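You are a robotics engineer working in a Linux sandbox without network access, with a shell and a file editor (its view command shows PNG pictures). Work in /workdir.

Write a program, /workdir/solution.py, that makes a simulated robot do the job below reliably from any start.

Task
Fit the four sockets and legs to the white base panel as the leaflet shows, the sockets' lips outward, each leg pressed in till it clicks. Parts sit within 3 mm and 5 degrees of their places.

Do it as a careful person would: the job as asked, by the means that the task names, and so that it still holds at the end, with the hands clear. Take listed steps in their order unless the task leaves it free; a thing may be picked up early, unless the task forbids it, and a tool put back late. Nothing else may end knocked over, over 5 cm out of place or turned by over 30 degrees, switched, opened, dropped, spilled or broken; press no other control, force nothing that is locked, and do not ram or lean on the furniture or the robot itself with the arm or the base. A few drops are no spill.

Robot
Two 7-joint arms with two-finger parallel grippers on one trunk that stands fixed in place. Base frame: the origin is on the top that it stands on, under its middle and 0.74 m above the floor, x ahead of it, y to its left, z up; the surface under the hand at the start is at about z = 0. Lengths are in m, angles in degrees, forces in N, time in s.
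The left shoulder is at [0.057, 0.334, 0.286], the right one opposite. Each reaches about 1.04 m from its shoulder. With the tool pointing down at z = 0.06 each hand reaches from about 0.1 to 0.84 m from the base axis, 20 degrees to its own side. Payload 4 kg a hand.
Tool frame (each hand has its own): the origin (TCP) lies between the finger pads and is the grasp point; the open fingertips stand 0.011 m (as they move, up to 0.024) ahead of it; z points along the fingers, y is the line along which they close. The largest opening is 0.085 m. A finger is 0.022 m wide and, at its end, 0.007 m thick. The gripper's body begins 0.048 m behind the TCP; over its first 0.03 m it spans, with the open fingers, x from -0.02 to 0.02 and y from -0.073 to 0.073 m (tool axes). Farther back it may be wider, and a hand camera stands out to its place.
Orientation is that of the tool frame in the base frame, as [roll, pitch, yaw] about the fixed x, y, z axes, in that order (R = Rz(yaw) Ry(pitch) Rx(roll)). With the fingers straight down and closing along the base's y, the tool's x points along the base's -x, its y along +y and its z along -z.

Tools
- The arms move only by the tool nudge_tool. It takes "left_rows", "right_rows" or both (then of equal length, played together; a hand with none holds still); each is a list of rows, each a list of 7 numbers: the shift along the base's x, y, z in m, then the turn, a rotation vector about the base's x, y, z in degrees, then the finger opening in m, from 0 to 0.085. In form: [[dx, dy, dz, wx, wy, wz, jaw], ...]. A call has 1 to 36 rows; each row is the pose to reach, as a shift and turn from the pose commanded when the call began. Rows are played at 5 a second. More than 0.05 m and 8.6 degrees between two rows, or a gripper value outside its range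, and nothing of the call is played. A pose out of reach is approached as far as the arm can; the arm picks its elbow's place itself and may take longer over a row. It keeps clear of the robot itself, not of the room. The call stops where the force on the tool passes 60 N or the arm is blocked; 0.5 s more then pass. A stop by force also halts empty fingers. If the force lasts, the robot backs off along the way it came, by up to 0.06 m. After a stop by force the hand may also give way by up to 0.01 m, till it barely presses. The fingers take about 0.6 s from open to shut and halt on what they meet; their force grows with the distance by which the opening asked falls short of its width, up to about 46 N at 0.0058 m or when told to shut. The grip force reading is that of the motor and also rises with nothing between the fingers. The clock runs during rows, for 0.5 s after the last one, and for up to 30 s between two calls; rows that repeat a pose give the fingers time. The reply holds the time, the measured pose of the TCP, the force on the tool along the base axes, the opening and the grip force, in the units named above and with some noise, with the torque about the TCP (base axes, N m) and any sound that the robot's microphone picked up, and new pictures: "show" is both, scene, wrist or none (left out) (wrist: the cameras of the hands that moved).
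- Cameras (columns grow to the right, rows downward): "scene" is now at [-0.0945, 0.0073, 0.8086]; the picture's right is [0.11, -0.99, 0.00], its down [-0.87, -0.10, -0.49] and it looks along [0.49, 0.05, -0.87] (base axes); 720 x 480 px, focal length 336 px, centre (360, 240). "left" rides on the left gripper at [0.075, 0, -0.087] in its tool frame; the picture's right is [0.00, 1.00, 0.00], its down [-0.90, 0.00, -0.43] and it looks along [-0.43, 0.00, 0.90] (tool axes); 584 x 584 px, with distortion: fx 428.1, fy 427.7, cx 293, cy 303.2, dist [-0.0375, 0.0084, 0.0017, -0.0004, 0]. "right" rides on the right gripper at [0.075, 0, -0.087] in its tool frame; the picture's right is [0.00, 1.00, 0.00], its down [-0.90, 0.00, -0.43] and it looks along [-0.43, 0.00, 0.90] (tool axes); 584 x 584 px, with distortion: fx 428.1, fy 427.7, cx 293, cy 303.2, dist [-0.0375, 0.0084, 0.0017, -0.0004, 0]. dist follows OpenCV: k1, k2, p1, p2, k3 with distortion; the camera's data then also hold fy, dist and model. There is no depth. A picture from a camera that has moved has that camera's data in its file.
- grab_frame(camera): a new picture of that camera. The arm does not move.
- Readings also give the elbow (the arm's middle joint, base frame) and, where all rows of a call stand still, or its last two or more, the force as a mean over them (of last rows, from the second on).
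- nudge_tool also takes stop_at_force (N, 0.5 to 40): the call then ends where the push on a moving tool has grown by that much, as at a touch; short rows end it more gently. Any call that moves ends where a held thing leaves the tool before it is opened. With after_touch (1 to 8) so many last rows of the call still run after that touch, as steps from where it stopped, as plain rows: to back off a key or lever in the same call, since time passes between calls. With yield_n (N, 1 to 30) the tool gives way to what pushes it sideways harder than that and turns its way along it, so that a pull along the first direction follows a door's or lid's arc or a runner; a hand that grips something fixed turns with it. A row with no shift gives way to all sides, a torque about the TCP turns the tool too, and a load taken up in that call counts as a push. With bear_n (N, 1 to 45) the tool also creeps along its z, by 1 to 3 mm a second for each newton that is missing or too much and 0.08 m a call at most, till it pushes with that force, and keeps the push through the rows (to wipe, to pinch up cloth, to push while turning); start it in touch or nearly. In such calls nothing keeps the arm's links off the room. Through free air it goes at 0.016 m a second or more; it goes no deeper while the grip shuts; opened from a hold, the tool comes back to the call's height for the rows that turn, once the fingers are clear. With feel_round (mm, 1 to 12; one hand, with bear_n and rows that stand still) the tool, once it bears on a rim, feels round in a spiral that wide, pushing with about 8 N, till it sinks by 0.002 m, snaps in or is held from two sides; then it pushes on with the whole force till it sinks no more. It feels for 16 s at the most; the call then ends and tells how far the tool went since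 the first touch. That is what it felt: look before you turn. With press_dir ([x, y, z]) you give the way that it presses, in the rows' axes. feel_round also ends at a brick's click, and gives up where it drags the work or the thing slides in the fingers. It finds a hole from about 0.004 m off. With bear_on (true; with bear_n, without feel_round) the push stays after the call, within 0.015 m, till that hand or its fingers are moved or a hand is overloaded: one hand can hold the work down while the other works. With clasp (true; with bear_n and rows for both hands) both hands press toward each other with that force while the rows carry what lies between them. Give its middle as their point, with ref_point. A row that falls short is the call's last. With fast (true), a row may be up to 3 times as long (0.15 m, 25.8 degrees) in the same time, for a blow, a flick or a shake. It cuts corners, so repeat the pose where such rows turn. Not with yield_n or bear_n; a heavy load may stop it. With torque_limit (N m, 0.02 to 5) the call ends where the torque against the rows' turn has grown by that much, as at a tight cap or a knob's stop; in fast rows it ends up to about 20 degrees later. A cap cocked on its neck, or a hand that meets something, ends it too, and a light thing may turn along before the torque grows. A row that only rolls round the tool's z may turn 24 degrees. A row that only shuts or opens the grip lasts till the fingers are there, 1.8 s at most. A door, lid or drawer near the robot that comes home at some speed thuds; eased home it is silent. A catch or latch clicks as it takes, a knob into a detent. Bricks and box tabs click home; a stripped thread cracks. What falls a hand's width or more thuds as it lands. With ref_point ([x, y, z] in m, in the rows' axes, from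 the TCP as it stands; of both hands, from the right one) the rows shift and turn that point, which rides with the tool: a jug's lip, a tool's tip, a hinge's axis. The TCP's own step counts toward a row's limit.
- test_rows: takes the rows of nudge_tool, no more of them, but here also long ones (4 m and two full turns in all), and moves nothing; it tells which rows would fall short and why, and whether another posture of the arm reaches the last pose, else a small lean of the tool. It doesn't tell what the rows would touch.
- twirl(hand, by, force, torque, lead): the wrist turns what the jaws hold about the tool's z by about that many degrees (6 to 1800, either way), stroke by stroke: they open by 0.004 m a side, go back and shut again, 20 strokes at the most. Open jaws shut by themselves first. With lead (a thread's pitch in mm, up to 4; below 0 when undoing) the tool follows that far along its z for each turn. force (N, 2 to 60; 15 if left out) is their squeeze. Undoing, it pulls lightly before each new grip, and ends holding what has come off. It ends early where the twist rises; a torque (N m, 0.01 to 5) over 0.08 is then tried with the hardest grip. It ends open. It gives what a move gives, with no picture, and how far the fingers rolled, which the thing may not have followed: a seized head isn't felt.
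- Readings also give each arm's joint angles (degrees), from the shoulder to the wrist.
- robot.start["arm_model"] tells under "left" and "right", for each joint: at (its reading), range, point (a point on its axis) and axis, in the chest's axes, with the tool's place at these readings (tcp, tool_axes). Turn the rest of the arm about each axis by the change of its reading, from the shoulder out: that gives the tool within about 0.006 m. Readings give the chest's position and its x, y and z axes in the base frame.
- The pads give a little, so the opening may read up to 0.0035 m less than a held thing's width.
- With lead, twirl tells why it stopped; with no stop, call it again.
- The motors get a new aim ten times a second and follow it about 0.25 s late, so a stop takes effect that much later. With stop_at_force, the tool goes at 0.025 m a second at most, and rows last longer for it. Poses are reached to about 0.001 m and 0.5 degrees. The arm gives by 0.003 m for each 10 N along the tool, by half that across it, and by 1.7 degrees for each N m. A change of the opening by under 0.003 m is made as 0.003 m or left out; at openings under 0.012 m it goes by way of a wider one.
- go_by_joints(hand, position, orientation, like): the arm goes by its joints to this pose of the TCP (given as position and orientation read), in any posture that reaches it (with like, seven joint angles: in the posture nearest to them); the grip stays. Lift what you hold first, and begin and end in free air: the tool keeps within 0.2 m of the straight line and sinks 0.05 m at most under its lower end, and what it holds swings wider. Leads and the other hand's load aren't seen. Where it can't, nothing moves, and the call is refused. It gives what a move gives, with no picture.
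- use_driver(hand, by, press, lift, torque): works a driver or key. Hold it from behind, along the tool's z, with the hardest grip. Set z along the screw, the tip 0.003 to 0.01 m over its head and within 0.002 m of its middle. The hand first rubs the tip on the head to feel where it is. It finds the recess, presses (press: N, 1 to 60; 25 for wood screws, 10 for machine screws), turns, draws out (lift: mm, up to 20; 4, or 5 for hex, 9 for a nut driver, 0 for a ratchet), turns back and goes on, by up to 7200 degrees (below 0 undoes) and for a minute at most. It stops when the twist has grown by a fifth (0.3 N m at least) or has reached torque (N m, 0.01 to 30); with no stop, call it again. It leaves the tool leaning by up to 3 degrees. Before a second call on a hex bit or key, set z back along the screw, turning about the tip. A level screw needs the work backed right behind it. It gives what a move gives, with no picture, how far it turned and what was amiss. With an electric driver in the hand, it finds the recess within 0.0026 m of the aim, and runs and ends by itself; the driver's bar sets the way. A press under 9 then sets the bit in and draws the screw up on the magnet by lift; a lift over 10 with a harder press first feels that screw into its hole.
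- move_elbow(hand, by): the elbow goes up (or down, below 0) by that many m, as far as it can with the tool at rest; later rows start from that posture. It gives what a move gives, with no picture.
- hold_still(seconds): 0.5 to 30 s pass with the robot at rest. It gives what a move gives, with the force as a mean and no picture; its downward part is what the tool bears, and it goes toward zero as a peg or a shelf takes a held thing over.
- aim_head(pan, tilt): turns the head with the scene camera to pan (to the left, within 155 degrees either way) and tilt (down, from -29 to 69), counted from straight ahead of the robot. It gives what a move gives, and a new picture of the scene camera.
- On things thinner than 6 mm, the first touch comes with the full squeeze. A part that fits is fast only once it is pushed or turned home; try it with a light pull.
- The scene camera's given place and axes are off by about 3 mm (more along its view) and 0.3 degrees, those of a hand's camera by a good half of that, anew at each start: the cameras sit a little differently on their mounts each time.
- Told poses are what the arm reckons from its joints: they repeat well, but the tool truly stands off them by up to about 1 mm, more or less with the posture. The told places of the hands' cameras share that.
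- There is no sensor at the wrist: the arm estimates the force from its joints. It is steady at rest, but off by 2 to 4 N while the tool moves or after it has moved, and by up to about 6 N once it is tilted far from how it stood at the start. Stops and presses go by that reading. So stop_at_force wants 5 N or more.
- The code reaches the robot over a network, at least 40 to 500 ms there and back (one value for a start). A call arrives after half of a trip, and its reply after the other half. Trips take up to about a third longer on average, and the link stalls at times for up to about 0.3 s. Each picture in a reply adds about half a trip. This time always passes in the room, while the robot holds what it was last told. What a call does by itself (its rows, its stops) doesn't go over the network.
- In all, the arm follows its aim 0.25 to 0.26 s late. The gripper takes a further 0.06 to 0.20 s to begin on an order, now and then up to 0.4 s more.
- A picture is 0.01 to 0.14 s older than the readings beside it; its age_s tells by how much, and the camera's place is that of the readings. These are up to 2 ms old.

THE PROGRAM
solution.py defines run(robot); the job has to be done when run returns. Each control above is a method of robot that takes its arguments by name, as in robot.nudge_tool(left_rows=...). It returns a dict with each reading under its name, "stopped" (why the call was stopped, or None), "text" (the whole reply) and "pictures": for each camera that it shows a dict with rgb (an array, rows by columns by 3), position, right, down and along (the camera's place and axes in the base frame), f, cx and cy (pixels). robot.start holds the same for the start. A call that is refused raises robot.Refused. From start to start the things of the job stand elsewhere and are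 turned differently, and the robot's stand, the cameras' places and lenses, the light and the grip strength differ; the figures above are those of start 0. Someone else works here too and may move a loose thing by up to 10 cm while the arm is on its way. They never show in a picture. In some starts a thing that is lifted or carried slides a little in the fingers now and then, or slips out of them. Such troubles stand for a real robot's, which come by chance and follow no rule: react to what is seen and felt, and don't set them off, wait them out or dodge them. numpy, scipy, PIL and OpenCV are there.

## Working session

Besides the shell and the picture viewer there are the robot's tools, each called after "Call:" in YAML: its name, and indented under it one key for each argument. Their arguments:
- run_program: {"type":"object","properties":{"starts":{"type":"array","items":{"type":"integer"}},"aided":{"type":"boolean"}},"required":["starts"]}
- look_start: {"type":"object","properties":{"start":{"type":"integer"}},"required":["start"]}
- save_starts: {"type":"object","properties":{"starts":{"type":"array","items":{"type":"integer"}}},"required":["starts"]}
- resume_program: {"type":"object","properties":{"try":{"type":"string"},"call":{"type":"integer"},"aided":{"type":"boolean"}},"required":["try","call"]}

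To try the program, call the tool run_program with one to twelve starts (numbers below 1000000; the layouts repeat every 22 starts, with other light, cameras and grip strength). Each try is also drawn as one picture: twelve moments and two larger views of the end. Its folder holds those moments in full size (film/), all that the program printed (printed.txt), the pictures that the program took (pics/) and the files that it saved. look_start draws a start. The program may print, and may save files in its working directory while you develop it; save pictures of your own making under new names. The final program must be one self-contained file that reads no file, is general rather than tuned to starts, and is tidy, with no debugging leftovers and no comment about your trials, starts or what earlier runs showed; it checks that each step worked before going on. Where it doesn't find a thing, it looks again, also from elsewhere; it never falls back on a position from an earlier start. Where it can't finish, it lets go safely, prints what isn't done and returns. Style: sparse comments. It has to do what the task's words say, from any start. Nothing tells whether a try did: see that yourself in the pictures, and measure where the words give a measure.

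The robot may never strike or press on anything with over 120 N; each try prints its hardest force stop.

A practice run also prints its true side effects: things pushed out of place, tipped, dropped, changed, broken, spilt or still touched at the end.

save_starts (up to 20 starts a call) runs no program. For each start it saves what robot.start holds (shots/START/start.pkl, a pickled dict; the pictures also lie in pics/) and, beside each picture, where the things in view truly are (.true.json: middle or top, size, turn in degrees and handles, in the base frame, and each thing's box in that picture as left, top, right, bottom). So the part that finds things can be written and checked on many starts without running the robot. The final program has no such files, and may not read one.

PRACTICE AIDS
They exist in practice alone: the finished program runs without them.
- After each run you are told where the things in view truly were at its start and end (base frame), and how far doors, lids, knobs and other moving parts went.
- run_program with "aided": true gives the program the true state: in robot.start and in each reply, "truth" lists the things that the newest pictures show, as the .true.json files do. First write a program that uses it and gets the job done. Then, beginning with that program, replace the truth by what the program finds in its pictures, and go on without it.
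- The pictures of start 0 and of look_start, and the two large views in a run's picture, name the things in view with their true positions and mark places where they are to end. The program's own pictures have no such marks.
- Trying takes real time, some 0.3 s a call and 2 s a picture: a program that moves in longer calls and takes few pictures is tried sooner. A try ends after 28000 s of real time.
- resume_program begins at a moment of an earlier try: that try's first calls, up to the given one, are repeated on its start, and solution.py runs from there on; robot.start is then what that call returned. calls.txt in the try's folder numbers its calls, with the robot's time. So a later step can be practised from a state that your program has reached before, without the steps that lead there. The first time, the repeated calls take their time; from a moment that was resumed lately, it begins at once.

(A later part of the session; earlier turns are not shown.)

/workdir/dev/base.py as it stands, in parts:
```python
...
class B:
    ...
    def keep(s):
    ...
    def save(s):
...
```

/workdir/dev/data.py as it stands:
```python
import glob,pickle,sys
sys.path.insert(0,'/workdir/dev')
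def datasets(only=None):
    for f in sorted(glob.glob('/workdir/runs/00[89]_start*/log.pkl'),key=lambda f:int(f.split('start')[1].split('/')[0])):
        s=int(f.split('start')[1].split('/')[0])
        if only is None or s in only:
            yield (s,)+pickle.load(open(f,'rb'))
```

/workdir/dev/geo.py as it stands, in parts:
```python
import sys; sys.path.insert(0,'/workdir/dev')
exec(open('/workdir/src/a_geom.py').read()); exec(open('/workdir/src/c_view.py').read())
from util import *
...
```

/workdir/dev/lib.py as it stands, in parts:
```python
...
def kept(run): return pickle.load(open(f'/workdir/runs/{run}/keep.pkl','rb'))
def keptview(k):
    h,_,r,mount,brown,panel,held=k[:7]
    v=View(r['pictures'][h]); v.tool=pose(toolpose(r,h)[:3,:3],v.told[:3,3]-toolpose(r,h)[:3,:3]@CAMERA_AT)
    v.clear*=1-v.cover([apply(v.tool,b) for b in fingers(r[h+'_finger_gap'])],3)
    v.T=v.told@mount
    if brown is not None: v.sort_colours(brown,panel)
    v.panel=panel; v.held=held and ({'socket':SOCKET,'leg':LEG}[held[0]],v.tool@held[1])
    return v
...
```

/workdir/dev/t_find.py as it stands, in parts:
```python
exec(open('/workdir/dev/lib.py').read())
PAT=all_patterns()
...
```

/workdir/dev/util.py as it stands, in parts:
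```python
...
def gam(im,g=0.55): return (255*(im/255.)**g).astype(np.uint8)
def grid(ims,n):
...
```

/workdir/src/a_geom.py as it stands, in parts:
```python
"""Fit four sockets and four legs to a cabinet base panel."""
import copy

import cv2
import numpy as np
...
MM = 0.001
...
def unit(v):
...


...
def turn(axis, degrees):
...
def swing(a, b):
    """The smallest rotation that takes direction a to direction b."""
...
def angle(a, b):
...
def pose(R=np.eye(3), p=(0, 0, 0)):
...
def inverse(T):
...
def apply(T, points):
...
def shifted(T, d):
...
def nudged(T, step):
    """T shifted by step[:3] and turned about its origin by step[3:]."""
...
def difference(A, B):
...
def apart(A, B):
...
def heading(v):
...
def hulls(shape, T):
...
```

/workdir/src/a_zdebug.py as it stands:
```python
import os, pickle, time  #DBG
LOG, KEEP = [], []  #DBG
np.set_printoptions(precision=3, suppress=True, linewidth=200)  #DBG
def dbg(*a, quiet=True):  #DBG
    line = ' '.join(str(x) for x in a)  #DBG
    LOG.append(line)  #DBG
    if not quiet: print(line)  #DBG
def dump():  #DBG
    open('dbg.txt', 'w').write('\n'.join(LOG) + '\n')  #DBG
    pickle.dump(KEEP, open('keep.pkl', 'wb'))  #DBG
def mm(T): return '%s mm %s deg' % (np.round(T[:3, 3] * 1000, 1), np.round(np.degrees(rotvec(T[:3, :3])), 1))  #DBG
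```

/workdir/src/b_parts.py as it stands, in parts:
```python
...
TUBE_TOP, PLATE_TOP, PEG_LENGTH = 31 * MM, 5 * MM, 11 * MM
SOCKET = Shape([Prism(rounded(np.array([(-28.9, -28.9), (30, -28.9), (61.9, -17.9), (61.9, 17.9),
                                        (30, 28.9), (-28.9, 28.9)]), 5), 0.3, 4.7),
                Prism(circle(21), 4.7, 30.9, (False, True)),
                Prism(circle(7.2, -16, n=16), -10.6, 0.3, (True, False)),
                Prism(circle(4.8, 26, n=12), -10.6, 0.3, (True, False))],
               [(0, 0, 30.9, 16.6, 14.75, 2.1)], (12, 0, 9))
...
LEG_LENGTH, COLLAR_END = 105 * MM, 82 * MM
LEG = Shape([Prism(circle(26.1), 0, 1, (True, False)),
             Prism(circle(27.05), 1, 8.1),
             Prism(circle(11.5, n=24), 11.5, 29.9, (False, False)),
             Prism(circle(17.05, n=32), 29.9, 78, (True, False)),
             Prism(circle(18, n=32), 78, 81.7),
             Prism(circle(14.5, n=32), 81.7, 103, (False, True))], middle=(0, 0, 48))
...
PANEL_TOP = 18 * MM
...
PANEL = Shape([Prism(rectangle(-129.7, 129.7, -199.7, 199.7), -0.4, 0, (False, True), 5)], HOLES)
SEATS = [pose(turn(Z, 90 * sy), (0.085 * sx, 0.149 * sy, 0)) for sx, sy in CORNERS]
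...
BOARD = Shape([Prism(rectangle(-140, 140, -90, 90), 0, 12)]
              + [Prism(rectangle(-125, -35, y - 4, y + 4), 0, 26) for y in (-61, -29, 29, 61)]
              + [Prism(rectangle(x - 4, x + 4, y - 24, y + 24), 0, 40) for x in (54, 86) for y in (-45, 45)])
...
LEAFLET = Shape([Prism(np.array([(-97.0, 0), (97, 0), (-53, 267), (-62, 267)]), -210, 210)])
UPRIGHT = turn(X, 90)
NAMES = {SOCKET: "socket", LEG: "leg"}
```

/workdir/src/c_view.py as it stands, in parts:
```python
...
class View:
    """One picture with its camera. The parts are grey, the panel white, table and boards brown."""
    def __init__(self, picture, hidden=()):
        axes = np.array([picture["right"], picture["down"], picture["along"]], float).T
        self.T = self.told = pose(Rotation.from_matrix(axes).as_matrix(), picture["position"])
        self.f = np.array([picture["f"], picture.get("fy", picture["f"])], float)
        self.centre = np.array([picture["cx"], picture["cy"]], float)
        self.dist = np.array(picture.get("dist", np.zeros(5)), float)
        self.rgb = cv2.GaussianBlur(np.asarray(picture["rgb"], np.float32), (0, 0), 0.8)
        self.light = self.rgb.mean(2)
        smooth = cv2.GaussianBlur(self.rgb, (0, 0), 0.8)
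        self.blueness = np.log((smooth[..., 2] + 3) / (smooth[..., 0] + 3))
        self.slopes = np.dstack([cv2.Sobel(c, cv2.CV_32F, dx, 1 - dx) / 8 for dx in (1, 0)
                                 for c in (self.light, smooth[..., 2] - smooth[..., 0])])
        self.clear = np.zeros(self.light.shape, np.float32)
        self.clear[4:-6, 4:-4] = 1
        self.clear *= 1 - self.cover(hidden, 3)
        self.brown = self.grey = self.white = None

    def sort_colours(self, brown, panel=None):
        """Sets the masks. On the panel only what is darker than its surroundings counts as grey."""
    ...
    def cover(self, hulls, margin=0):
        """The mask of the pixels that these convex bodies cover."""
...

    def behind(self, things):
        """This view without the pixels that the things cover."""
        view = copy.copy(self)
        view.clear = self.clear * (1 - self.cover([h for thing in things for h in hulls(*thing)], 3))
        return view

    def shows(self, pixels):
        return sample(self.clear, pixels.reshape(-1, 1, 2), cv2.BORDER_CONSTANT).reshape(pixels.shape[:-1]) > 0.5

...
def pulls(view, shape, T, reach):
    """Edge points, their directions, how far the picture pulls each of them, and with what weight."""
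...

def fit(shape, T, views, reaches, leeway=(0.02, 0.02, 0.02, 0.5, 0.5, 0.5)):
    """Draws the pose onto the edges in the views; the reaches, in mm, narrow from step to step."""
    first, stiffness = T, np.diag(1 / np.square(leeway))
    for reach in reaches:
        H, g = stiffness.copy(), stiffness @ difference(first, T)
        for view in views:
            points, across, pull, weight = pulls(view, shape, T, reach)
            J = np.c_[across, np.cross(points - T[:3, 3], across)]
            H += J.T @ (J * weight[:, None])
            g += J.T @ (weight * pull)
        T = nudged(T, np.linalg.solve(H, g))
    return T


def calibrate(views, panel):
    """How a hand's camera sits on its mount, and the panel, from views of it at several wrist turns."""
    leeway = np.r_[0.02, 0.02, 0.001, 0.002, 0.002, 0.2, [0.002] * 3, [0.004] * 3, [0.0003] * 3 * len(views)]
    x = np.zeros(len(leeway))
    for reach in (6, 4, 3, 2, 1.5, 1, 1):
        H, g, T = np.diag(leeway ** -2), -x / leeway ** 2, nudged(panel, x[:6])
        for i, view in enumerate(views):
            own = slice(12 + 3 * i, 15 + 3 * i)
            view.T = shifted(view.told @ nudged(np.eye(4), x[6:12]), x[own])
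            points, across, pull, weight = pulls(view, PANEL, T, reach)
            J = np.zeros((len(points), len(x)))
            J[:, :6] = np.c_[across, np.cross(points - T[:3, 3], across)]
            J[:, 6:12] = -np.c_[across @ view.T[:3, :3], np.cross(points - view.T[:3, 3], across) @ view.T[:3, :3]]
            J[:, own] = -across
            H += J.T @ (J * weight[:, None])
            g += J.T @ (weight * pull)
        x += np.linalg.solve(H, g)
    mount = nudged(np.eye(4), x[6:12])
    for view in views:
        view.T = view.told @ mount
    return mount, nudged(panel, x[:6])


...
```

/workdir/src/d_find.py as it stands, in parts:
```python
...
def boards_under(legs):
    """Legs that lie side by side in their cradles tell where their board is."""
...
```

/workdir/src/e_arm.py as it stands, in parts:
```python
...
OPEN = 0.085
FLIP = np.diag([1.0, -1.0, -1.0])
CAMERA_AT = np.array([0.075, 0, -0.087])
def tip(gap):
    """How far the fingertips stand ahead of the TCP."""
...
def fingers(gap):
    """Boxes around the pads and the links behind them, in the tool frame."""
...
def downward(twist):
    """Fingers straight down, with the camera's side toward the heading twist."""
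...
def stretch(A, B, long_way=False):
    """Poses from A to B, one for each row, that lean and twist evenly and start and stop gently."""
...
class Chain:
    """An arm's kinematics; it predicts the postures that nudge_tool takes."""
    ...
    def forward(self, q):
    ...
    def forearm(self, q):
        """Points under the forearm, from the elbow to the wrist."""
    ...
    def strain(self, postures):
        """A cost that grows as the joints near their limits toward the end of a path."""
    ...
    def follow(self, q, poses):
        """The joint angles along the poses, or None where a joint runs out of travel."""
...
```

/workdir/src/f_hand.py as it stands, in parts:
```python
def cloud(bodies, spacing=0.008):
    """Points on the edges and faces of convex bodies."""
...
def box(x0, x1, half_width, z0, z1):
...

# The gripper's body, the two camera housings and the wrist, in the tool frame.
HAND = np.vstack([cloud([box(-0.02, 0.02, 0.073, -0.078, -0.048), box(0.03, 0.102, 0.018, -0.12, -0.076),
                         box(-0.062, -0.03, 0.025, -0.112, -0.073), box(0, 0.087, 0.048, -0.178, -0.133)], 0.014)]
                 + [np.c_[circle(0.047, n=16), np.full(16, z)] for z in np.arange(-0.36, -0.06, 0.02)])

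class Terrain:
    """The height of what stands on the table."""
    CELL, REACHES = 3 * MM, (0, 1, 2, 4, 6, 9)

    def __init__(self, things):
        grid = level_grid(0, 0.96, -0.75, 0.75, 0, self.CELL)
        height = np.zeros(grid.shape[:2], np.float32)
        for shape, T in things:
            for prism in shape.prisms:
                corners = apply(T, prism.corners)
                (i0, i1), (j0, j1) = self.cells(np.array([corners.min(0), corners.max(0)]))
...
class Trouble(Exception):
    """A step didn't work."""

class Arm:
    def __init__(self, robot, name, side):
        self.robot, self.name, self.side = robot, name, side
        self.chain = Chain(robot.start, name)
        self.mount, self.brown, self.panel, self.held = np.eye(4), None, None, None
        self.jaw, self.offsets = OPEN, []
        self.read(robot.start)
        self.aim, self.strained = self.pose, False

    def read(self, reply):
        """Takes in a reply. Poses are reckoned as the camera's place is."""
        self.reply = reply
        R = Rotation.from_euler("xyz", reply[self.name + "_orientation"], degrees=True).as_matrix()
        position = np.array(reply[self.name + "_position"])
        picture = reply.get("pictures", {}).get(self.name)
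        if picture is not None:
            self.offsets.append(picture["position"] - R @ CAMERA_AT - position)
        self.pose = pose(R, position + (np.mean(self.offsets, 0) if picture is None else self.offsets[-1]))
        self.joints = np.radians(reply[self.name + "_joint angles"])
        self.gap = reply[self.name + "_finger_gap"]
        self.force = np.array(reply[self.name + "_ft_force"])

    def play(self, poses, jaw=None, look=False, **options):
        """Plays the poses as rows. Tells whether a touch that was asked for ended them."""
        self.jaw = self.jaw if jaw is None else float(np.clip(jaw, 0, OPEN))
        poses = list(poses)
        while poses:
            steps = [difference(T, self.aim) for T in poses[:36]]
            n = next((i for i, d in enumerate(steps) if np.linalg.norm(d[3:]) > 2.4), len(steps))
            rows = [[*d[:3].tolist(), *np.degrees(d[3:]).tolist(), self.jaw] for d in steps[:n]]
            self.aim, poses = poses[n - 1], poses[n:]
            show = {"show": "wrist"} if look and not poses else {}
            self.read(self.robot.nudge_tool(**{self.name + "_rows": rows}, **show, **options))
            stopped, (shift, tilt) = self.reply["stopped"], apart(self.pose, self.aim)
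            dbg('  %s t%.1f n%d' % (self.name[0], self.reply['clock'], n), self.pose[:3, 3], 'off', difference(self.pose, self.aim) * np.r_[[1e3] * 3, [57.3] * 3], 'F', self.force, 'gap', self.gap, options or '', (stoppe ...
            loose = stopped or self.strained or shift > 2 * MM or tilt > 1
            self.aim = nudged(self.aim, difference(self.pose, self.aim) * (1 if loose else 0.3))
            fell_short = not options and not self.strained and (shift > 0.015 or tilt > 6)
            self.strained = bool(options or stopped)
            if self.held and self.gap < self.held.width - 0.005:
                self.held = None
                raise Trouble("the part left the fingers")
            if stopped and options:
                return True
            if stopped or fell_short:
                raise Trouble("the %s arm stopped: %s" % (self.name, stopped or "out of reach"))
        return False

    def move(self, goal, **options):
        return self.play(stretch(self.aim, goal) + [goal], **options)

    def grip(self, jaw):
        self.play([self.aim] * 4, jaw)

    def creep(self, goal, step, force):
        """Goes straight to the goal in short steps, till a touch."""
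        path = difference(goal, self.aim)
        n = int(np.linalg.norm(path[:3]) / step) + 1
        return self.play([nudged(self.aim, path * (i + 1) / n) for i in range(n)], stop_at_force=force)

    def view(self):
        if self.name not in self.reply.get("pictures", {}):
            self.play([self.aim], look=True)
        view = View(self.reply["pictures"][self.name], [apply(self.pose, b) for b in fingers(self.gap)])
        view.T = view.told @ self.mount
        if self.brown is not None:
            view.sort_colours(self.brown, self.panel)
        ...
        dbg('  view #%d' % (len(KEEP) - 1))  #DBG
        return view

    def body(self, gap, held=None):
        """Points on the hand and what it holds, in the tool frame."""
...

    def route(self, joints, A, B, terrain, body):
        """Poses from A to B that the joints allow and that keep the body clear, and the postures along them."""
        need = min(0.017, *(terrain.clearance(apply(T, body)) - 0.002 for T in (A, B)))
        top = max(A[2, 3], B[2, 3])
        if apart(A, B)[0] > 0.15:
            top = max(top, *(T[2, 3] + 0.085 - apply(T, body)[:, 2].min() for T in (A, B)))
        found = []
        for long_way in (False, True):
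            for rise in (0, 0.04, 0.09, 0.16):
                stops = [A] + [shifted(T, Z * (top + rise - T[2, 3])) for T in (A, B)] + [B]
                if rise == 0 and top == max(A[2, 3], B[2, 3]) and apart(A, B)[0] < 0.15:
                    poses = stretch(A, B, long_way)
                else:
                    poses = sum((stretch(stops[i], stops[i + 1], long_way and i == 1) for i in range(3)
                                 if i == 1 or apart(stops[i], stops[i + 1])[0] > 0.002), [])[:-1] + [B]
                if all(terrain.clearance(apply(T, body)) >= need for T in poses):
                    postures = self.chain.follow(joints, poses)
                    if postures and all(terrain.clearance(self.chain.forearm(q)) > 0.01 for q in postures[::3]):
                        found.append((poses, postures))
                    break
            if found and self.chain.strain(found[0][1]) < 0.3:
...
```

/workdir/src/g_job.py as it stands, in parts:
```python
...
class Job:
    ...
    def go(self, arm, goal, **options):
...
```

```bash
cd /workdir && cp -r src dev/src_v1 && python3 - <<'E'
s=open('src/c_view.py').read()
old=s[s.index('def fit(shape'):s.index('def calibrate')]
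new='''def fit_together(bodies, T, reaches, leeway):
    """Draws a frame onto the edges of its bodies, each (shape, pose in the frame, view).

    The reaches, in mm, narrow from step to step; the leeway tells how far the frame may give.
    """
    first, stiffness = T, np.diag(1 / np.square(leeway))
    for reach in reaches:
        H, g = stiffness.copy(), stiffness @ difference(first, T)
        for shape, offset, view in bodies:
            points, across, pull, weight = pulls(view, shape, T @ offset, reach)
            J = np.c_[across, np.cross(points - T[:3, 3], across)]
            H += J.T @ (J * weight[:, None])
            g += J.T @ (weight * pull)
        T = nudged(T, np.linalg.solve(H, g))
    return T


def fit(shape, T, views, reaches, leeway=(0.02, 0.02, 0.02, 0.5, 0.5, 0.5)):
    return fit_together([(shape, np.eye(4), view) for view in views], T, reaches, leeway)


'''
s=s.replace(old,new)
old=s[s.index('    def behind(self'):s.index('    def shows(')]
new='''    def masked(self, mask):
        view = copy.copy(self)
        view.clear = self.clear * mask
        return view

    def behind(self, things):
        """This view without the pixels that the things cover."""
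        return self.masked(1 - self.cover([h for thing in things for h in hulls(*thing)], 3))

'''
s=s.replace(old,new)
open('src/c_view.py','w').write(s)

s=open('src/f_hand.py').read()
a=s.index('class Arm:'); b=s.index('    def body(self')
new='''class Arm:
    def __init__(self, robot, name, side):
        self.robot, self.name, self.side = robot, name, side
        self.chain = Chain(robot.start, name)
        self.mount, self.brown, self.held, self.rest = np.eye(4), None, None, None
        self.jaw, self.offsets, self.clicks = OPEN, [], 0
        self.read(robot.start)
        self.aim, self.strained = self.pose, False

    def read(self, reply):
        """Takes in a reply. Poses are reckoned as the camera's place is."""
        self.reply = reply
        R = Rotation.from_euler("xyz", reply[self.name + "_orientation"], degrees=True).as_matrix()
        position = np.array(reply[self.name + "_position"])
        picture = reply.get("pictures", {}).get(self.name)
        if picture is not None:
            self.offsets.append(picture["position"] - R @ CAMERA_AT - position)
        self.pose = pose(R, position + (np.mean(self.offsets, 0) if picture is None else self.offsets[-1]))
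        self.joints = np.radians(reply[self.name + "_joint angles"])
        self.gap = reply[self.name + "_finger_gap"]
        self.force = np.array(reply[self.name + "_ft_force"])
        self.clicks += bool(re.search("heard:.*(snap|click)", reply.get("text", "")))

    def check_grip(self):
        if self.held and self.gap < self.held.width - 0.005:
            name, self.held = NAMES[self.held.shape], None
            raise Trouble("the %s left the fingers" % name)

    def play(self, poses, jaw=None, look=False, pressing=False, **options):
        """Plays the poses as rows. Tells whether a touch that was asked for ended them."""
        self.jaw = self.jaw if jaw is None else float(np.clip(jaw, 0, OPEN))
        poses = list(poses)
        while poses:
            steps = [difference(T, self.aim) for T in poses[:36]]
            n = next((i for i, d in enumerate(steps) if np.linalg.norm(d[3:]) > 2.4), len(steps))
            rows = [[*d[:3].tolist(), *np.degrees(d[3:]).tolist(), self.jaw] for d in steps[:n]]
            show = {"show": "wrist"} if look and n == len(poses) else {}
            self.read(self.robot.nudge_tool(**{self.name + "_rows": rows}, **show, **options))
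            self.aim, poses = poses[n - 1], poses[n:]
            stopped, (shift, tilt) = self.reply["stopped"], apart(self.pose, self.aim)
            dbg('  %s t%.1f n%d' % (self.name[0], self.reply['clock'], n), self.pose[:3, 3], 'off', (difference(self.pose, self.aim) * np.r_[[1e3] * 3, [57.3] * 3]).round(1), 'F', self.force, 'gap', self.gap, options or '', (stopped or '')[:90], [l for l in self.reply['text'].splitlines() if not l.startswith(('left_', 'right_', 'clock', 'chest', 'head', 'left joints', 'right joints', 'stopped'))] or '', 'q', np.degrees(self.joints).round().astype(int).tolist())  #DBG
            if stopped or not pressing:
                loose = stopped or self.strained or shift > 2 * MM or tilt > 1
                self.aim = nudged(self.aim, difference(self.pose, self.aim) * (1 if loose else 0.3))
            fell_short = not (options or pressing or self.strained) and (shift > 0.015 or tilt > 6)
            self.strained = bool(options or stopped or pressing)
            self.check_grip()
            if stopped and options:
                return True
            if stopped or fell_short:
                raise Trouble("the %s arm stopped: %s" % (self.name, stopped or "out of reach"))
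        return False

    def take_posture(self, joints, T):
        self.read(self.robot.go_by_joints(
            hand=self.name, position=(T[:3, 3] - np.mean(self.offsets, 0)).tolist(), like=np.degrees(joints).tolist(),
            orientation=Rotation.from_matrix(T[:3, :3]).as_euler("xyz", degrees=True).tolist()))
        dbg('  %s t%.1f joints' % (self.name[0], self.reply['clock']), self.pose[:3, 3], self.reply['stopped'], 'q', np.degrees(self.joints).round(), 'wanted', np.degrees(joints).round())  #DBG
        self.aim = self.pose
        self.check_grip()

    def move(self, goal, **options):
        return self.play(stretch(self.aim, goal) + [goal], **options)

    def grip(self, jaw):
        self.play([self.aim] * 4, jaw)

    def creep(self, goal, step, force, **options):
        """Goes straight to the goal in short steps, till a touch."""
        path = difference(goal, self.aim)
        n = int(np.linalg.norm(path[:3]) / step) + 1
        return self.play([nudged(self.aim, path * (i + 1) / n) for i in range(n)], stop_at_force=force, **options)

    def view(self, panel=None):
        if self.name not in self.reply.get("pictures", {}):
            self.play([self.aim], look=True)
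        view = View(self.reply["pictures"][self.name], [apply(self.pose, b) for b in fingers(self.gap) + [PALM]])
        view.T = view.told @ self.mount
        if self.brown is not None:
            view.sort_colours(self.brown, panel)
        keep(self, panel)  #DBG
        return view

'''
s=s[:a]+new+s[b:]
s=s.replace('''# The gripper's body, the two camera housings and the wrist, in the tool frame.
''','''# The gripper's body, the two camera housings and the wrist, in the tool frame.
PALM = box(-0.015, 0.0165, 0.03, -0.08, -0.058)
''')
open('src/f_hand.py','w').write(s)
s=open('src/a_geom.py').read().replace('import copy\n','import copy\nimport re\n')
open('src/a_geom.py','w').write(s)
open('src/a_zdebug.py','a').write('''def keep(arm, panel):  #DBG
    r = {k: v for k, v in arm.reply.items() if k != 'truth'}  #DBG
    r['pictures'] = {arm.name: dict(r['pictures'][arm.name])}  #DBG
    r['pictures'][arm.name]['rgb'] = cv2.imencode('.png', r['pictures'][arm.name]['rgb'])[1]  #DBG
    KEEP.append((arm.name, len(LOG), r, arm.mount, arm.brown, panel, arm.held and (NAMES[arm.held.shape], arm.held.grip)))  #DBG
    dbg('  view #%d' % (len(KEEP) - 1))  #DBG
''')
s=open('dev/lib.py').read()
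s=s.replace("    v=View(r['pictures'][h]);","    if r['pictures'][h]['rgb'].ndim<3: r['pictures'][h]['rgb']=cv2.imdecode(r['pictures'][h]['rgb'],1)\n    v=View(r['pictures'][h]);")
s=s.replace("fingers(r[h+'_finger_gap'])],3)","fingers(r[h+'_finger_gap'])+[PALM]],3)")
open('dev/lib.py','w').write(s)
E
df -h /workdir | tail -1; du -sh runs/013_start0/* | sort -h | tail -3
cat > /tmp/a.py <<'E'
exec(open('/workdir/dev/lib.py').read())
K=kept('013_start0')
ims=[]
for i in (48,53,21,43):
    v=keptview(K[i]); im=gam(v.rgb.clip(0,255)); im[v.clear==0,0]=200
    ims.append(im[300:])
save('a.png',grid(ims,2))
E
python3 /tmp/a.py
```

```text
/dev/vda        252G  2.2G   79G   3% /
3.2M	runs/013_start0/film
22M	runs/013_start0/pics
51M	runs/013_start0/keep.pkl
```

View /workdir/v/a.png

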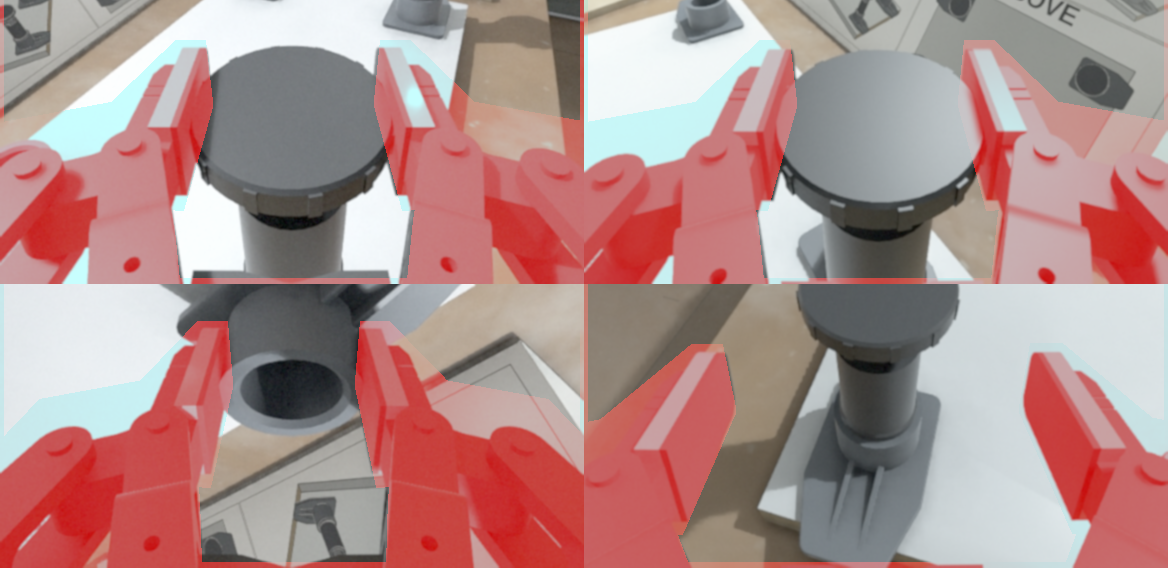

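```bash
cd /workdir && sed -i 's/ + \[PALM\]\])/])/; /^PALM = /d' src/f_hand.py && sed -i 's/+\[PALM\]\]/]/' dev/lib.py && sed -i 's/self.clear\[4:-6, 4:-4\] = 1/self.clear[4:-18, 4:-4] = 1/; s/self.clear \*= 1 - self.cover(hidden, 3)/self.clear *= 1 - self.cover(hidden, 4)/' src/c_view.py && rm src/g_job.py && cat > src/g_plan.py <<'E'


# ---------------------------------------------------------------- planning

WIDTH = {SOCKET: 0.041, LEG: 0.0528}
DEPTH = {SOCKET: PEG_LENGTH, LEG: LEG_LENGTH - COLLAR_END}
HOME = {SOCKET: np.eye(4), LEG: pose(FLIP, Z * (TUBE_TOP + COLLAR_END))}


class Part:
    def __init__(self, shape, T, seat=None):
        self.shape, self.T, self.seat = shape, T, seat
        self.name, self.width, self.grip = NAMES[shape], WIDTH[shape], None

    def middle(self):
        return apply(self.T, self.shape.middle)


def socket_grasps(T):
    """Tool poses that take a socket by its tube, each with a cost."""
    for spin in range(-180, 180, 15):
        for lean in (0, -15, 15, -30, 30):
            R = turn(Z, spin) @ turn(Y, lean) @ FLIP
            end = 0.012 + 0.008 * abs(np.sin(np.radians(lean)))
            G = T @ pose(R, end * Z - R @ Z * tip(WIDTH[SOCKET]))
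            yield abs(spin) / 180 + abs(lean) / 20 + max(angle(G[:3, 2], -Z) - 20, 0) / 15, G


def leg_grasps(T):
    """Tool poses that take a leg by the rim of its foot, each with a cost."""
    axis = T[:3, 2]
    down = unit(np.cross(axis, np.cross(axis, Z + 0.01 * X)))
    for roll in range(-180, 180, 15):
        for slant in (60, 68, 76, 83, 90):
            z = np.cos(np.radians(slant)) * axis + np.sin(np.radians(slant)) * turn(axis, roll) @ down
            x = unit((axis @ z) * z - axis)
            y = np.cross(z, x)
            if z[2] < 0.1:
                yield abs(y[2]) * 4 + abs(slant - 68) / 12, pose(np.c_[x, y, z], apply(T, 0.005 * Z))


def backed(T, distance):
    return shifted(T, -distance * T[:3, 2])


def crowding(clearance, wanted):
    return max(1 - clearance / wanted, 0) * 3


def cheapest(options, count):
    return sorted(options, key=lambda option: option[0])[:count]


class Table:
    """What is known to be on the table, and plans to handle it."""

    def __init__(self):
        self.panel, self.leaflet, self.boards, self.parts = None, None, [], []
        self.mishaps = []

    def things(self, without=None):
        return [(p.shape, p.T) for p in self.parts if p is not without]

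    def terrain(self, without=None):
        return Terrain([(PANEL, self.panel), (LEAFLET, self.leaflet)] + [(BOARD, T) for T in self.boards]
                       + self.things(without))

    def home(self, shape, seat):
        return self.panel @ SEATS[seat] @ HOME[shape]

    def seated(self, shape, seat):
        return next((p for p in self.parts if p.shape is shape and p.seat == seat), None)

    def move_panel(self, T):
        self.panel = pose(turn(Z, heading(T[:3, 0])), [*T[:2, 3], PANEL_TOP])
        for part in self.parts:
            if part.seat is not None:
                part.T = self.home(part.shape, part.seat)

    def in_the_way(self, seat, but=None):
        """The loose parts that lie where this seat's socket or leg is to go."""
        room = apply(self.home(SOCKET, seat), SOCKET_POINTS * [1, 1, 0])
        return [p for p in self.parts if p.seat is None and p is not but
                and Terrain([(p.shape, p.T)]).clearance(room) < 0.006]

    def open_seats(self, part):
        """The seats that can take the part now, the nearest first."""
        seats = [i for i in range(4) if not self.seated(part.shape, i) and not self.in_the_way(i, part)
                 and (part.shape is SOCKET or self.seated(SOCKET, i))]
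        return sorted(seats, key=lambda i: np.linalg.norm(self.home(SOCKET, i)[:3, 3] - part.middle()))

    def bad_luck(self, T):
        """A cost for tool poses like those that have failed."""
        return sum(distance < 0.03 and turned < 25 for distance, turned in (apart(T, U) for U in self.mishaps))

    def places(self, arm, part, seat):
        """Tool poses that put the part in its place, each with a cost."""
        home = self.home(part.shape, seat)
        if part.shape is SOCKET:
            return [(0, home @ inverse(part.grip))]
        tools = [home @ pose(turn(Z, a)) @ inverse(part.grip) for a in range(0, 360, 12)]
        return cheapest(((angle(T[:3, 2] * [1, 1, 0], [0.4, -arm.side, 0]) / 60, T) for T in tools), 16)

    def plan_place(self, arm, joints, start, part, seat, terrain):
        """The best way to put the held part in place from the start: (cost, tool pose)."""
        empty, body = arm.body(part.width + 0.02), arm.body(part.width, part)
        options, best = [], (np.inf, None)
        for cost, T in self.places(arm, part, seat):
            clearance = terrain.clearance(apply(T, empty))
            if clearance > 0.003:
                options.append((cost + crowding(clearance, 0.012) + self.bad_luck(T), T))
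        for cost, T in cheapest(options, 10):
            if cost > best[0] - 0.3:
                break
            above = shifted(T, Z * 0.06)
            _, there = arm.route(joints, start, above, terrain, body)
            down = there and arm.chain.follow(there[-1], stretch(above, shifted(T, -Z * 0.01)))
            if down and terrain.clearance(arm.chain.forearm(down[-1])) > 0.01:
                cost += arm.chain.strain(there[-1:] + down)
                if cost < best[0]:
                    best = cost, T
                    self.note = np.degrees(down[-1]).round(), round(heading(T[:3, 2]))  #DBG
        return best

    def plan_grasp(self, arm, part, grasps, sequel):
        """The best of the grasps, given the cost of what follows each: (cost, the part's pose in the tool)."""
        everything, others = self.terrain(), self.terrain(part)
        hand, open_hand, options, best = arm.body(part.width + 0.022), arm.body(OPEN), [], (np.inf, None)
        for cost, G in grasps:
            clearance = min(others.clearance(apply(backed(G, d), hand)) for d in (0, 0.015, 0.04))
            if clearance > -0.002:
                options.append((cost + crowding(clearance, 0.008) + self.bad_luck(G), G))
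        for cost, G in cheapest(options, 40):
            if cost > best[0] - 0.5:
                break
            hover, lifted = backed(G, 0.08), shifted(G, Z * 0.06)
            _, there = arm.route(arm.joints, arm.aim, hover, everything, open_hand)
            postures = there and arm.chain.follow(there[-1], stretch(hover, G) + stretch(G, lifted))
            if postures:
                part.grip = inverse(G) @ part.T
                cost += arm.chain.strain(there[-1:] + postures) + sequel(postures[-1], lifted, others)
                if cost < best[0]:
                    best = cost, part.grip
                    self.notes = np.degrees(there[-1]).round(), self.note  #DBG
        return best

    def plan_fitting(self, arm, part, seat):
        grasps = (socket_grasps if part.shape is SOCKET else leg_grasps)(part.T)
        return self.plan_grasp(arm, part, grasps,
                               lambda joints, start, terrain: self.plan_place(arm, joints, start, part, seat, terrain)[0])
E
python3 - <<'E'
s=open('/workdir/src/f_hand.py').read()
s=s.replace('''

class Terrain:''','''SOCKET_POINTS = cloud([p.corners for p in SOCKET.prisms])


class Terrain:''',1)
open('/workdir/src/f_hand.py','w').write(s)
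E
cat > dev/fake.py <<'E'
# kinematics-only helpers; exec after lib.py
class FakeRobot:
    def __init__(s,n): s.start=pickle.load(open(f'/workdir/shots/{n}/start.pkl','rb')); s.truth=json.load(open(f'/workdir/shots/{n}/pics/000_scene.true.json'))['things']
def truth_table(r):
    t=Table()
    for th in r.truth:
        c=np.array(th['centre'])
        if 'panel' in th['name']: t.panel=pose(turn(Z,(th['yaw']+180)%180-90),[c[0],c[1],.018])
        if 'leaflet' in th['name']: t.leaflet=pose(turn(Z,(th['yaw']+180)%180-90+90)@UPRIGHT@np.eye(3),[c[0],c[1],0]); t.ly=th['yaw']
        if th['name']=='plinth leg':
            a=-turn(Z,th['yaw']-90)@X; R=swing(Z,a); t.parts.append(Part(LEG,pose(R,c-a*.0525)))
    t.boards=boards_under([p.T for p in t.parts])
    return t
def set_arm(arm,q): arm.joints=q; arm.pose=arm.aim=arm.chain.forward(q)[0]
def swivel(chain,q,amount):
    T=chain.forward(q)[0]
    for _ in range(int(abs(amount)/2)):
        _,P,A=chain.forward(q); J=np.r_[np.cross(A,T[:3,3]-P).T,A.T]; n=np.linalg.svd(J)[2][-1]
        e=np.cross(A[:3],P[3]-P[:3]).T@n[:3]; n=n*np.sign(e[1])
        q=chain.follow(q+n*np.radians(2)*np.sign(amount)*.42/np.linalg.norm(e)*.7,[T])[0]
    return q
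E
grep -n "def find_leaflet" -A8 src/d_find.py | tail -3; python3 - <<'E'
import json
for n in (0,16):
    for t in json.load(open(f'/workdir/shots/{n}/pics/000_scene.true.json'))['things']:
        if 'socket' not in t['name']: print(t['name'],t['centre'],t['yaw'])
E
grep "found leg" runs/013_start0/dbg.txt
```

```text
127-        return pose(turn(Z, x[2] * 250) @ UPRIGHT, (x[0], x[1], 0))
128-
129-    def misfit(x):
cabinet base panel [0.465, 0.0, 0.009] 90.0
plinth leg [0.579, -0.383, 0.041] 103.0
plinth leg [0.558, -0.296, 0.041] 103.0
plinth leg [0.55, 0.295, 0.041] 90.0
plinth leg [0.55, 0.385, 0.041] 90.0
leg parts board [0.5, -0.356, 0.02] 103.0
leg parts board [0.48, 0.34, 0.02] 90.0
leg leaflet [0.172, 0.011, 0.133] 92.0
cabinet base panel [0.574, -0.019, 0.009] 89.0
plinth leg [0.613, -0.422, 0.041] 79.0
plinth leg [0.63, -0.333, 0.041] 79.0
plinth leg [0.665, 0.275, 0.041] 89.0
plinth leg [0.666, 0.365, 0.041] 89.0
leg leaflet [0.247, -0.017, 0.133] 100.0
leg parts board [0.553, -0.365, 0.02] 79.0
leg parts board [0.596, 0.321, 0.02] 89.0
found leg [ 628.4 -371.7   39.7] mm [  7. -89.  14.] deg
found leg [ 607.9 -284.3   39.5] mm [ 12.6 -88.4   8.2] deg
found leg [602.1 383.1  39.5] mm [  3.9 -89.5  -4.2] deg
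found leg [602.  293.1  39.7] mm [-18.5 -87.9  18.5] deg
```

```bash
cd /workdir && sed -i "s/t.leaflet=pose(turn(Z,(th\['yaw'\]+180)%180-90+90)@UPRIGHT@np.eye(3),\[c\[0\],c\[1\],0\]); t.ly=th\['yaw'\]/t.leaflet=pose(turn(Z,th['yaw']-90)@UPRIGHT,[c[0],c[1],0])/" dev/fake.py && cat > dev/t_legs.py <<'E'
exec(open('/workdir/dev/lib.py').read()); exec(open('/workdir/dev/fake.py').read())
def parked(t,arm): return pose(downward(0), (t.panel[0,3] - 0.04, 0.47 * arm.side, 0.32))
for n in eval(sys.argv[1]):
    r=FakeRobot(n)
    for sw in eval(sys.argv[2]):
        t=truth_table(r)
        for i in range(4): t.parts.append(Part(SOCKET,t.home(SOCKET,i),i))
        out=[]
        for name,side in (('left',1),('right',-1)):
            arm=Arm(r,name,side)
            q=arm.route(arm.joints,arm.aim,parked(t,arm),t.terrain(),arm.body(OPEN))[1][-1]
            q=swivel(arm.chain,q,sw*side)
            for k in range(2):
                set_arm(arm,q)
                legs=[p for p in t.parts if p.shape is LEG and p.seat is None and p.middle()[1]*side>0]
                p=min(legs,key=lambda p:abs(p.middle()[1])); seat=[s for s in t.open_seats(p) if (s<2)==(side>0)][0]
                t0=time.time(); c,g=t.plan_fitting(arm,p,seat)
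                out.append('%s%d %.1f'%(name[0],seat,c)+(' sl%.0f'%angle(g[:3,2],Z)+' h%d q6 %d q2 %d'%(t.notes[1][1]*side,t.notes[1][0][5],t.notes[1][0][1]) if g is not None else ''))
                p.seat=seat; p.T=t.home(LEG,seat)
        print(n,sw,' | '.join(out),flush=True)
E
time python3 dev/t_legs.py "[0,16]" "[-20,0,20,40]"
```

```text
0 -20 l1 1.8 sl83 h-102 q6 91 q2 72 | l0 3.5 sl83 h-126 q6 92 q2 69 | r3 1.9 sl83 h-101 q6 92 q2 72 | r2 3.8 sl83 h-125 q6 93 q2 68
0 0 l1 1.8 sl83 h-90 q6 49 q2 102 | l0 2.0 sl83 h-90 q6 33 q2 101 | r3 1.8 sl83 h-77 q6 28 q2 104 | r2 1.8 sl83 h-101 q6 47 q2 97
0 20 l1 2.7 sl83 h-54 q6 -45 q2 80 | l0 3.9 sl83 h-78 q6 28 q2 117 | r3 2.9 sl83 h-53 q6 -48 q2 79 | r2 3.7 sl83 h-77 q6 25 q2 115
0 40 l1 3.7 sl83 h-54 q6 16 q2 115 | l0 5.3 sl83 h-138 q6 101 q2 119 | r3 3.9 sl83 h-53 q6 18 q2 116 | r2 6.3 sl90 h-137 q6 101 q2 122
16 -20 l1 inf | l0 inf | r3 2.2 sl90 h-88 q6 92 q2 80 | r2 4.0 sl90 h-112 q6 100 q2 76
16 0 l1 inf | l0 inf | r3 2.0 sl90 h-76 q6 46 q2 97 | r2 2.0 sl90 h-76 q6 30 q2 99
16 20 l1 inf | l0 inf | r3 2.3 sl90 h-40 q6 -64 q2 81 | r2 3.8 sl90 h-124 q6 96 q2 107
16 40 l1 inf | l0 inf | r3 4.2 sl90 h-52 q6 -2 q2 114 | r2 5.5 sl90 h-124 q6 101 q2 118
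real	0m23.676s
user	0m22.620s
sys	0m0.355s
```

```bash
cd /workdir && python3 - <<'E'
s=open('src/f_hand.py').read()
a=s.index('    def route(self')
s=s[:a]+'''    def route(self, joints, A, B, terrain, body):
        """Poses from A to B that the joints allow and that keep the body clear, and the postures along them."""
        need = min(0.017, *(terrain.clearance(apply(T, body)) - 0.002 for T in (A, B)))
        lowest = [apply(T, body)[:, 2].min() for T in (A, B)]
        floors = (0.085, 0.12, 0.16, 0.22, 0.3) if apart(A, B)[0] > 0.15 else (0, 0.085, 0.12, 0.16, 0.22)
        found = []
        for long_way in (False, True):
            for floor in floors:
                stops = [A] + [shifted(T, Z * max(floor - low, 0)) for T, low in zip((A, B), lowest)] + [B]
                poses = sum((stretch(stops[i], stops[i + 1], long_way and i == 1) for i in range(3)
                             if i == 1 or apart(stops[i], stops[i + 1])[0] > 0.002), [])[:-1] + [B]
                if all(terrain.clearance(apply(T, body)) >= need for T in poses):
                    postures = self.chain.follow(joints, poses)
                    if postures and all(terrain.clearance(self.chain.forearm(q)) > 0.01 for q in postures[::3]):
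                        found.append((poses, postures))
                    break
            if found and self.chain.strain(found[0][1]) < 0.3:
                break
        return min(found, key=lambda f: self.chain.strain(f[1]) + len(f[0]) / 100, default=(None, None))
'''
open('src/f_hand.py','w').write(s)
E
time python3 dev/t_legs.py "[0,16]" "[-30,-20,-10,0,10]"
```

```text
0 -30 l1 1.8 sl68 h-102 q6 91 q2 62 | l0 3.5 sl76 h-138 q6 100 q2 65 | r3 1.7 sl68 h-101 q6 91 q2 62 | r2 3.8 sl76 h-137 q6 101 q2 65
0 -20 l1 0.9 sl68 h-90 q6 71 q2 58 | l0 2.0 sl68 h-138 q6 89 q2 61 | r3 1.1 sl68 h-89 q6 72 q2 58 | r2 2.6 sl76 h-137 q6 95 q2 66
0 -10 l1 0.0 sl68 h-66 q6 4 q2 81 | l0 0.6 sl68 h-102 q6 45 q2 65 | r3 0.1 sl68 h-65 q6 2 q2 82 | r2 1.1 sl68 h-101 q6 47 q2 63
0 0 l1 0.1 sl68 h-66 q6 3 q2 84 | l0 0.7 sl68 h-102 q6 41 q2 85 | r3 0.4 sl68 h-65 q6 2 q2 83 | r2 1.2 sl76 h-101 q6 43 q2 91
0 10 l1 0.5 sl68 h-66 q6 5 q2 85 | l0 1.2 sl68 h-102 q6 47 q2 97 | r3 0.9 sl68 h-65 q6 2 q2 84 | r2 1.6 sl76 h-101 q6 49 q2 103
16 -30 l1 2.4 sl83 h-78 q6 94 q2 71 | l0 4.5 sl83 h-102 q6 101 q2 68 | r3 1.8 sl83 h-76 q6 93 q2 70 | r2 4.1 sl83 h-100 q6 98 q2 67
16 -20 l1 1.6 sl83 h-78 q6 80 q2 70 | l0 3.1 sl83 h-114 q6 98 q2 71 | r3 1.7 sl76 h-76 q6 75 q2 65 | r2 2.2 sl76 h-112 q6 91 q2 66
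16 -10 l1 1.5 sl83 h-78 q6 61 q2 76 | l0 1.8 sl83 h-102 q6 75 q2 72 | r3 1.2 sl76 h-76 q6 55 q2 71 | r2 1.3 sl76 h-100 q6 69 q2 67
16 0 l1 1.3 sl83 h-66 q6 18 q2 97 | l0 1.4 sl83 h-78 q6 23 q2 92 | r3 0.9 sl76 h-64 q6 17 q2 90 | r2 0.8 sl76 h-76 q6 21 q2 86
16 10 l1 1.5 sl83 h-78 q6 39 q2 101 | l0 1.7 sl83 h-78 q6 21 q2 103 | r3 1.0 sl76 h-64 q6 17 q2 96 | r2 0.8 sl76 h-76 q6 20 q2 95
real	0m22.967s
user	0m22.050s
sys	0m0.328s
```

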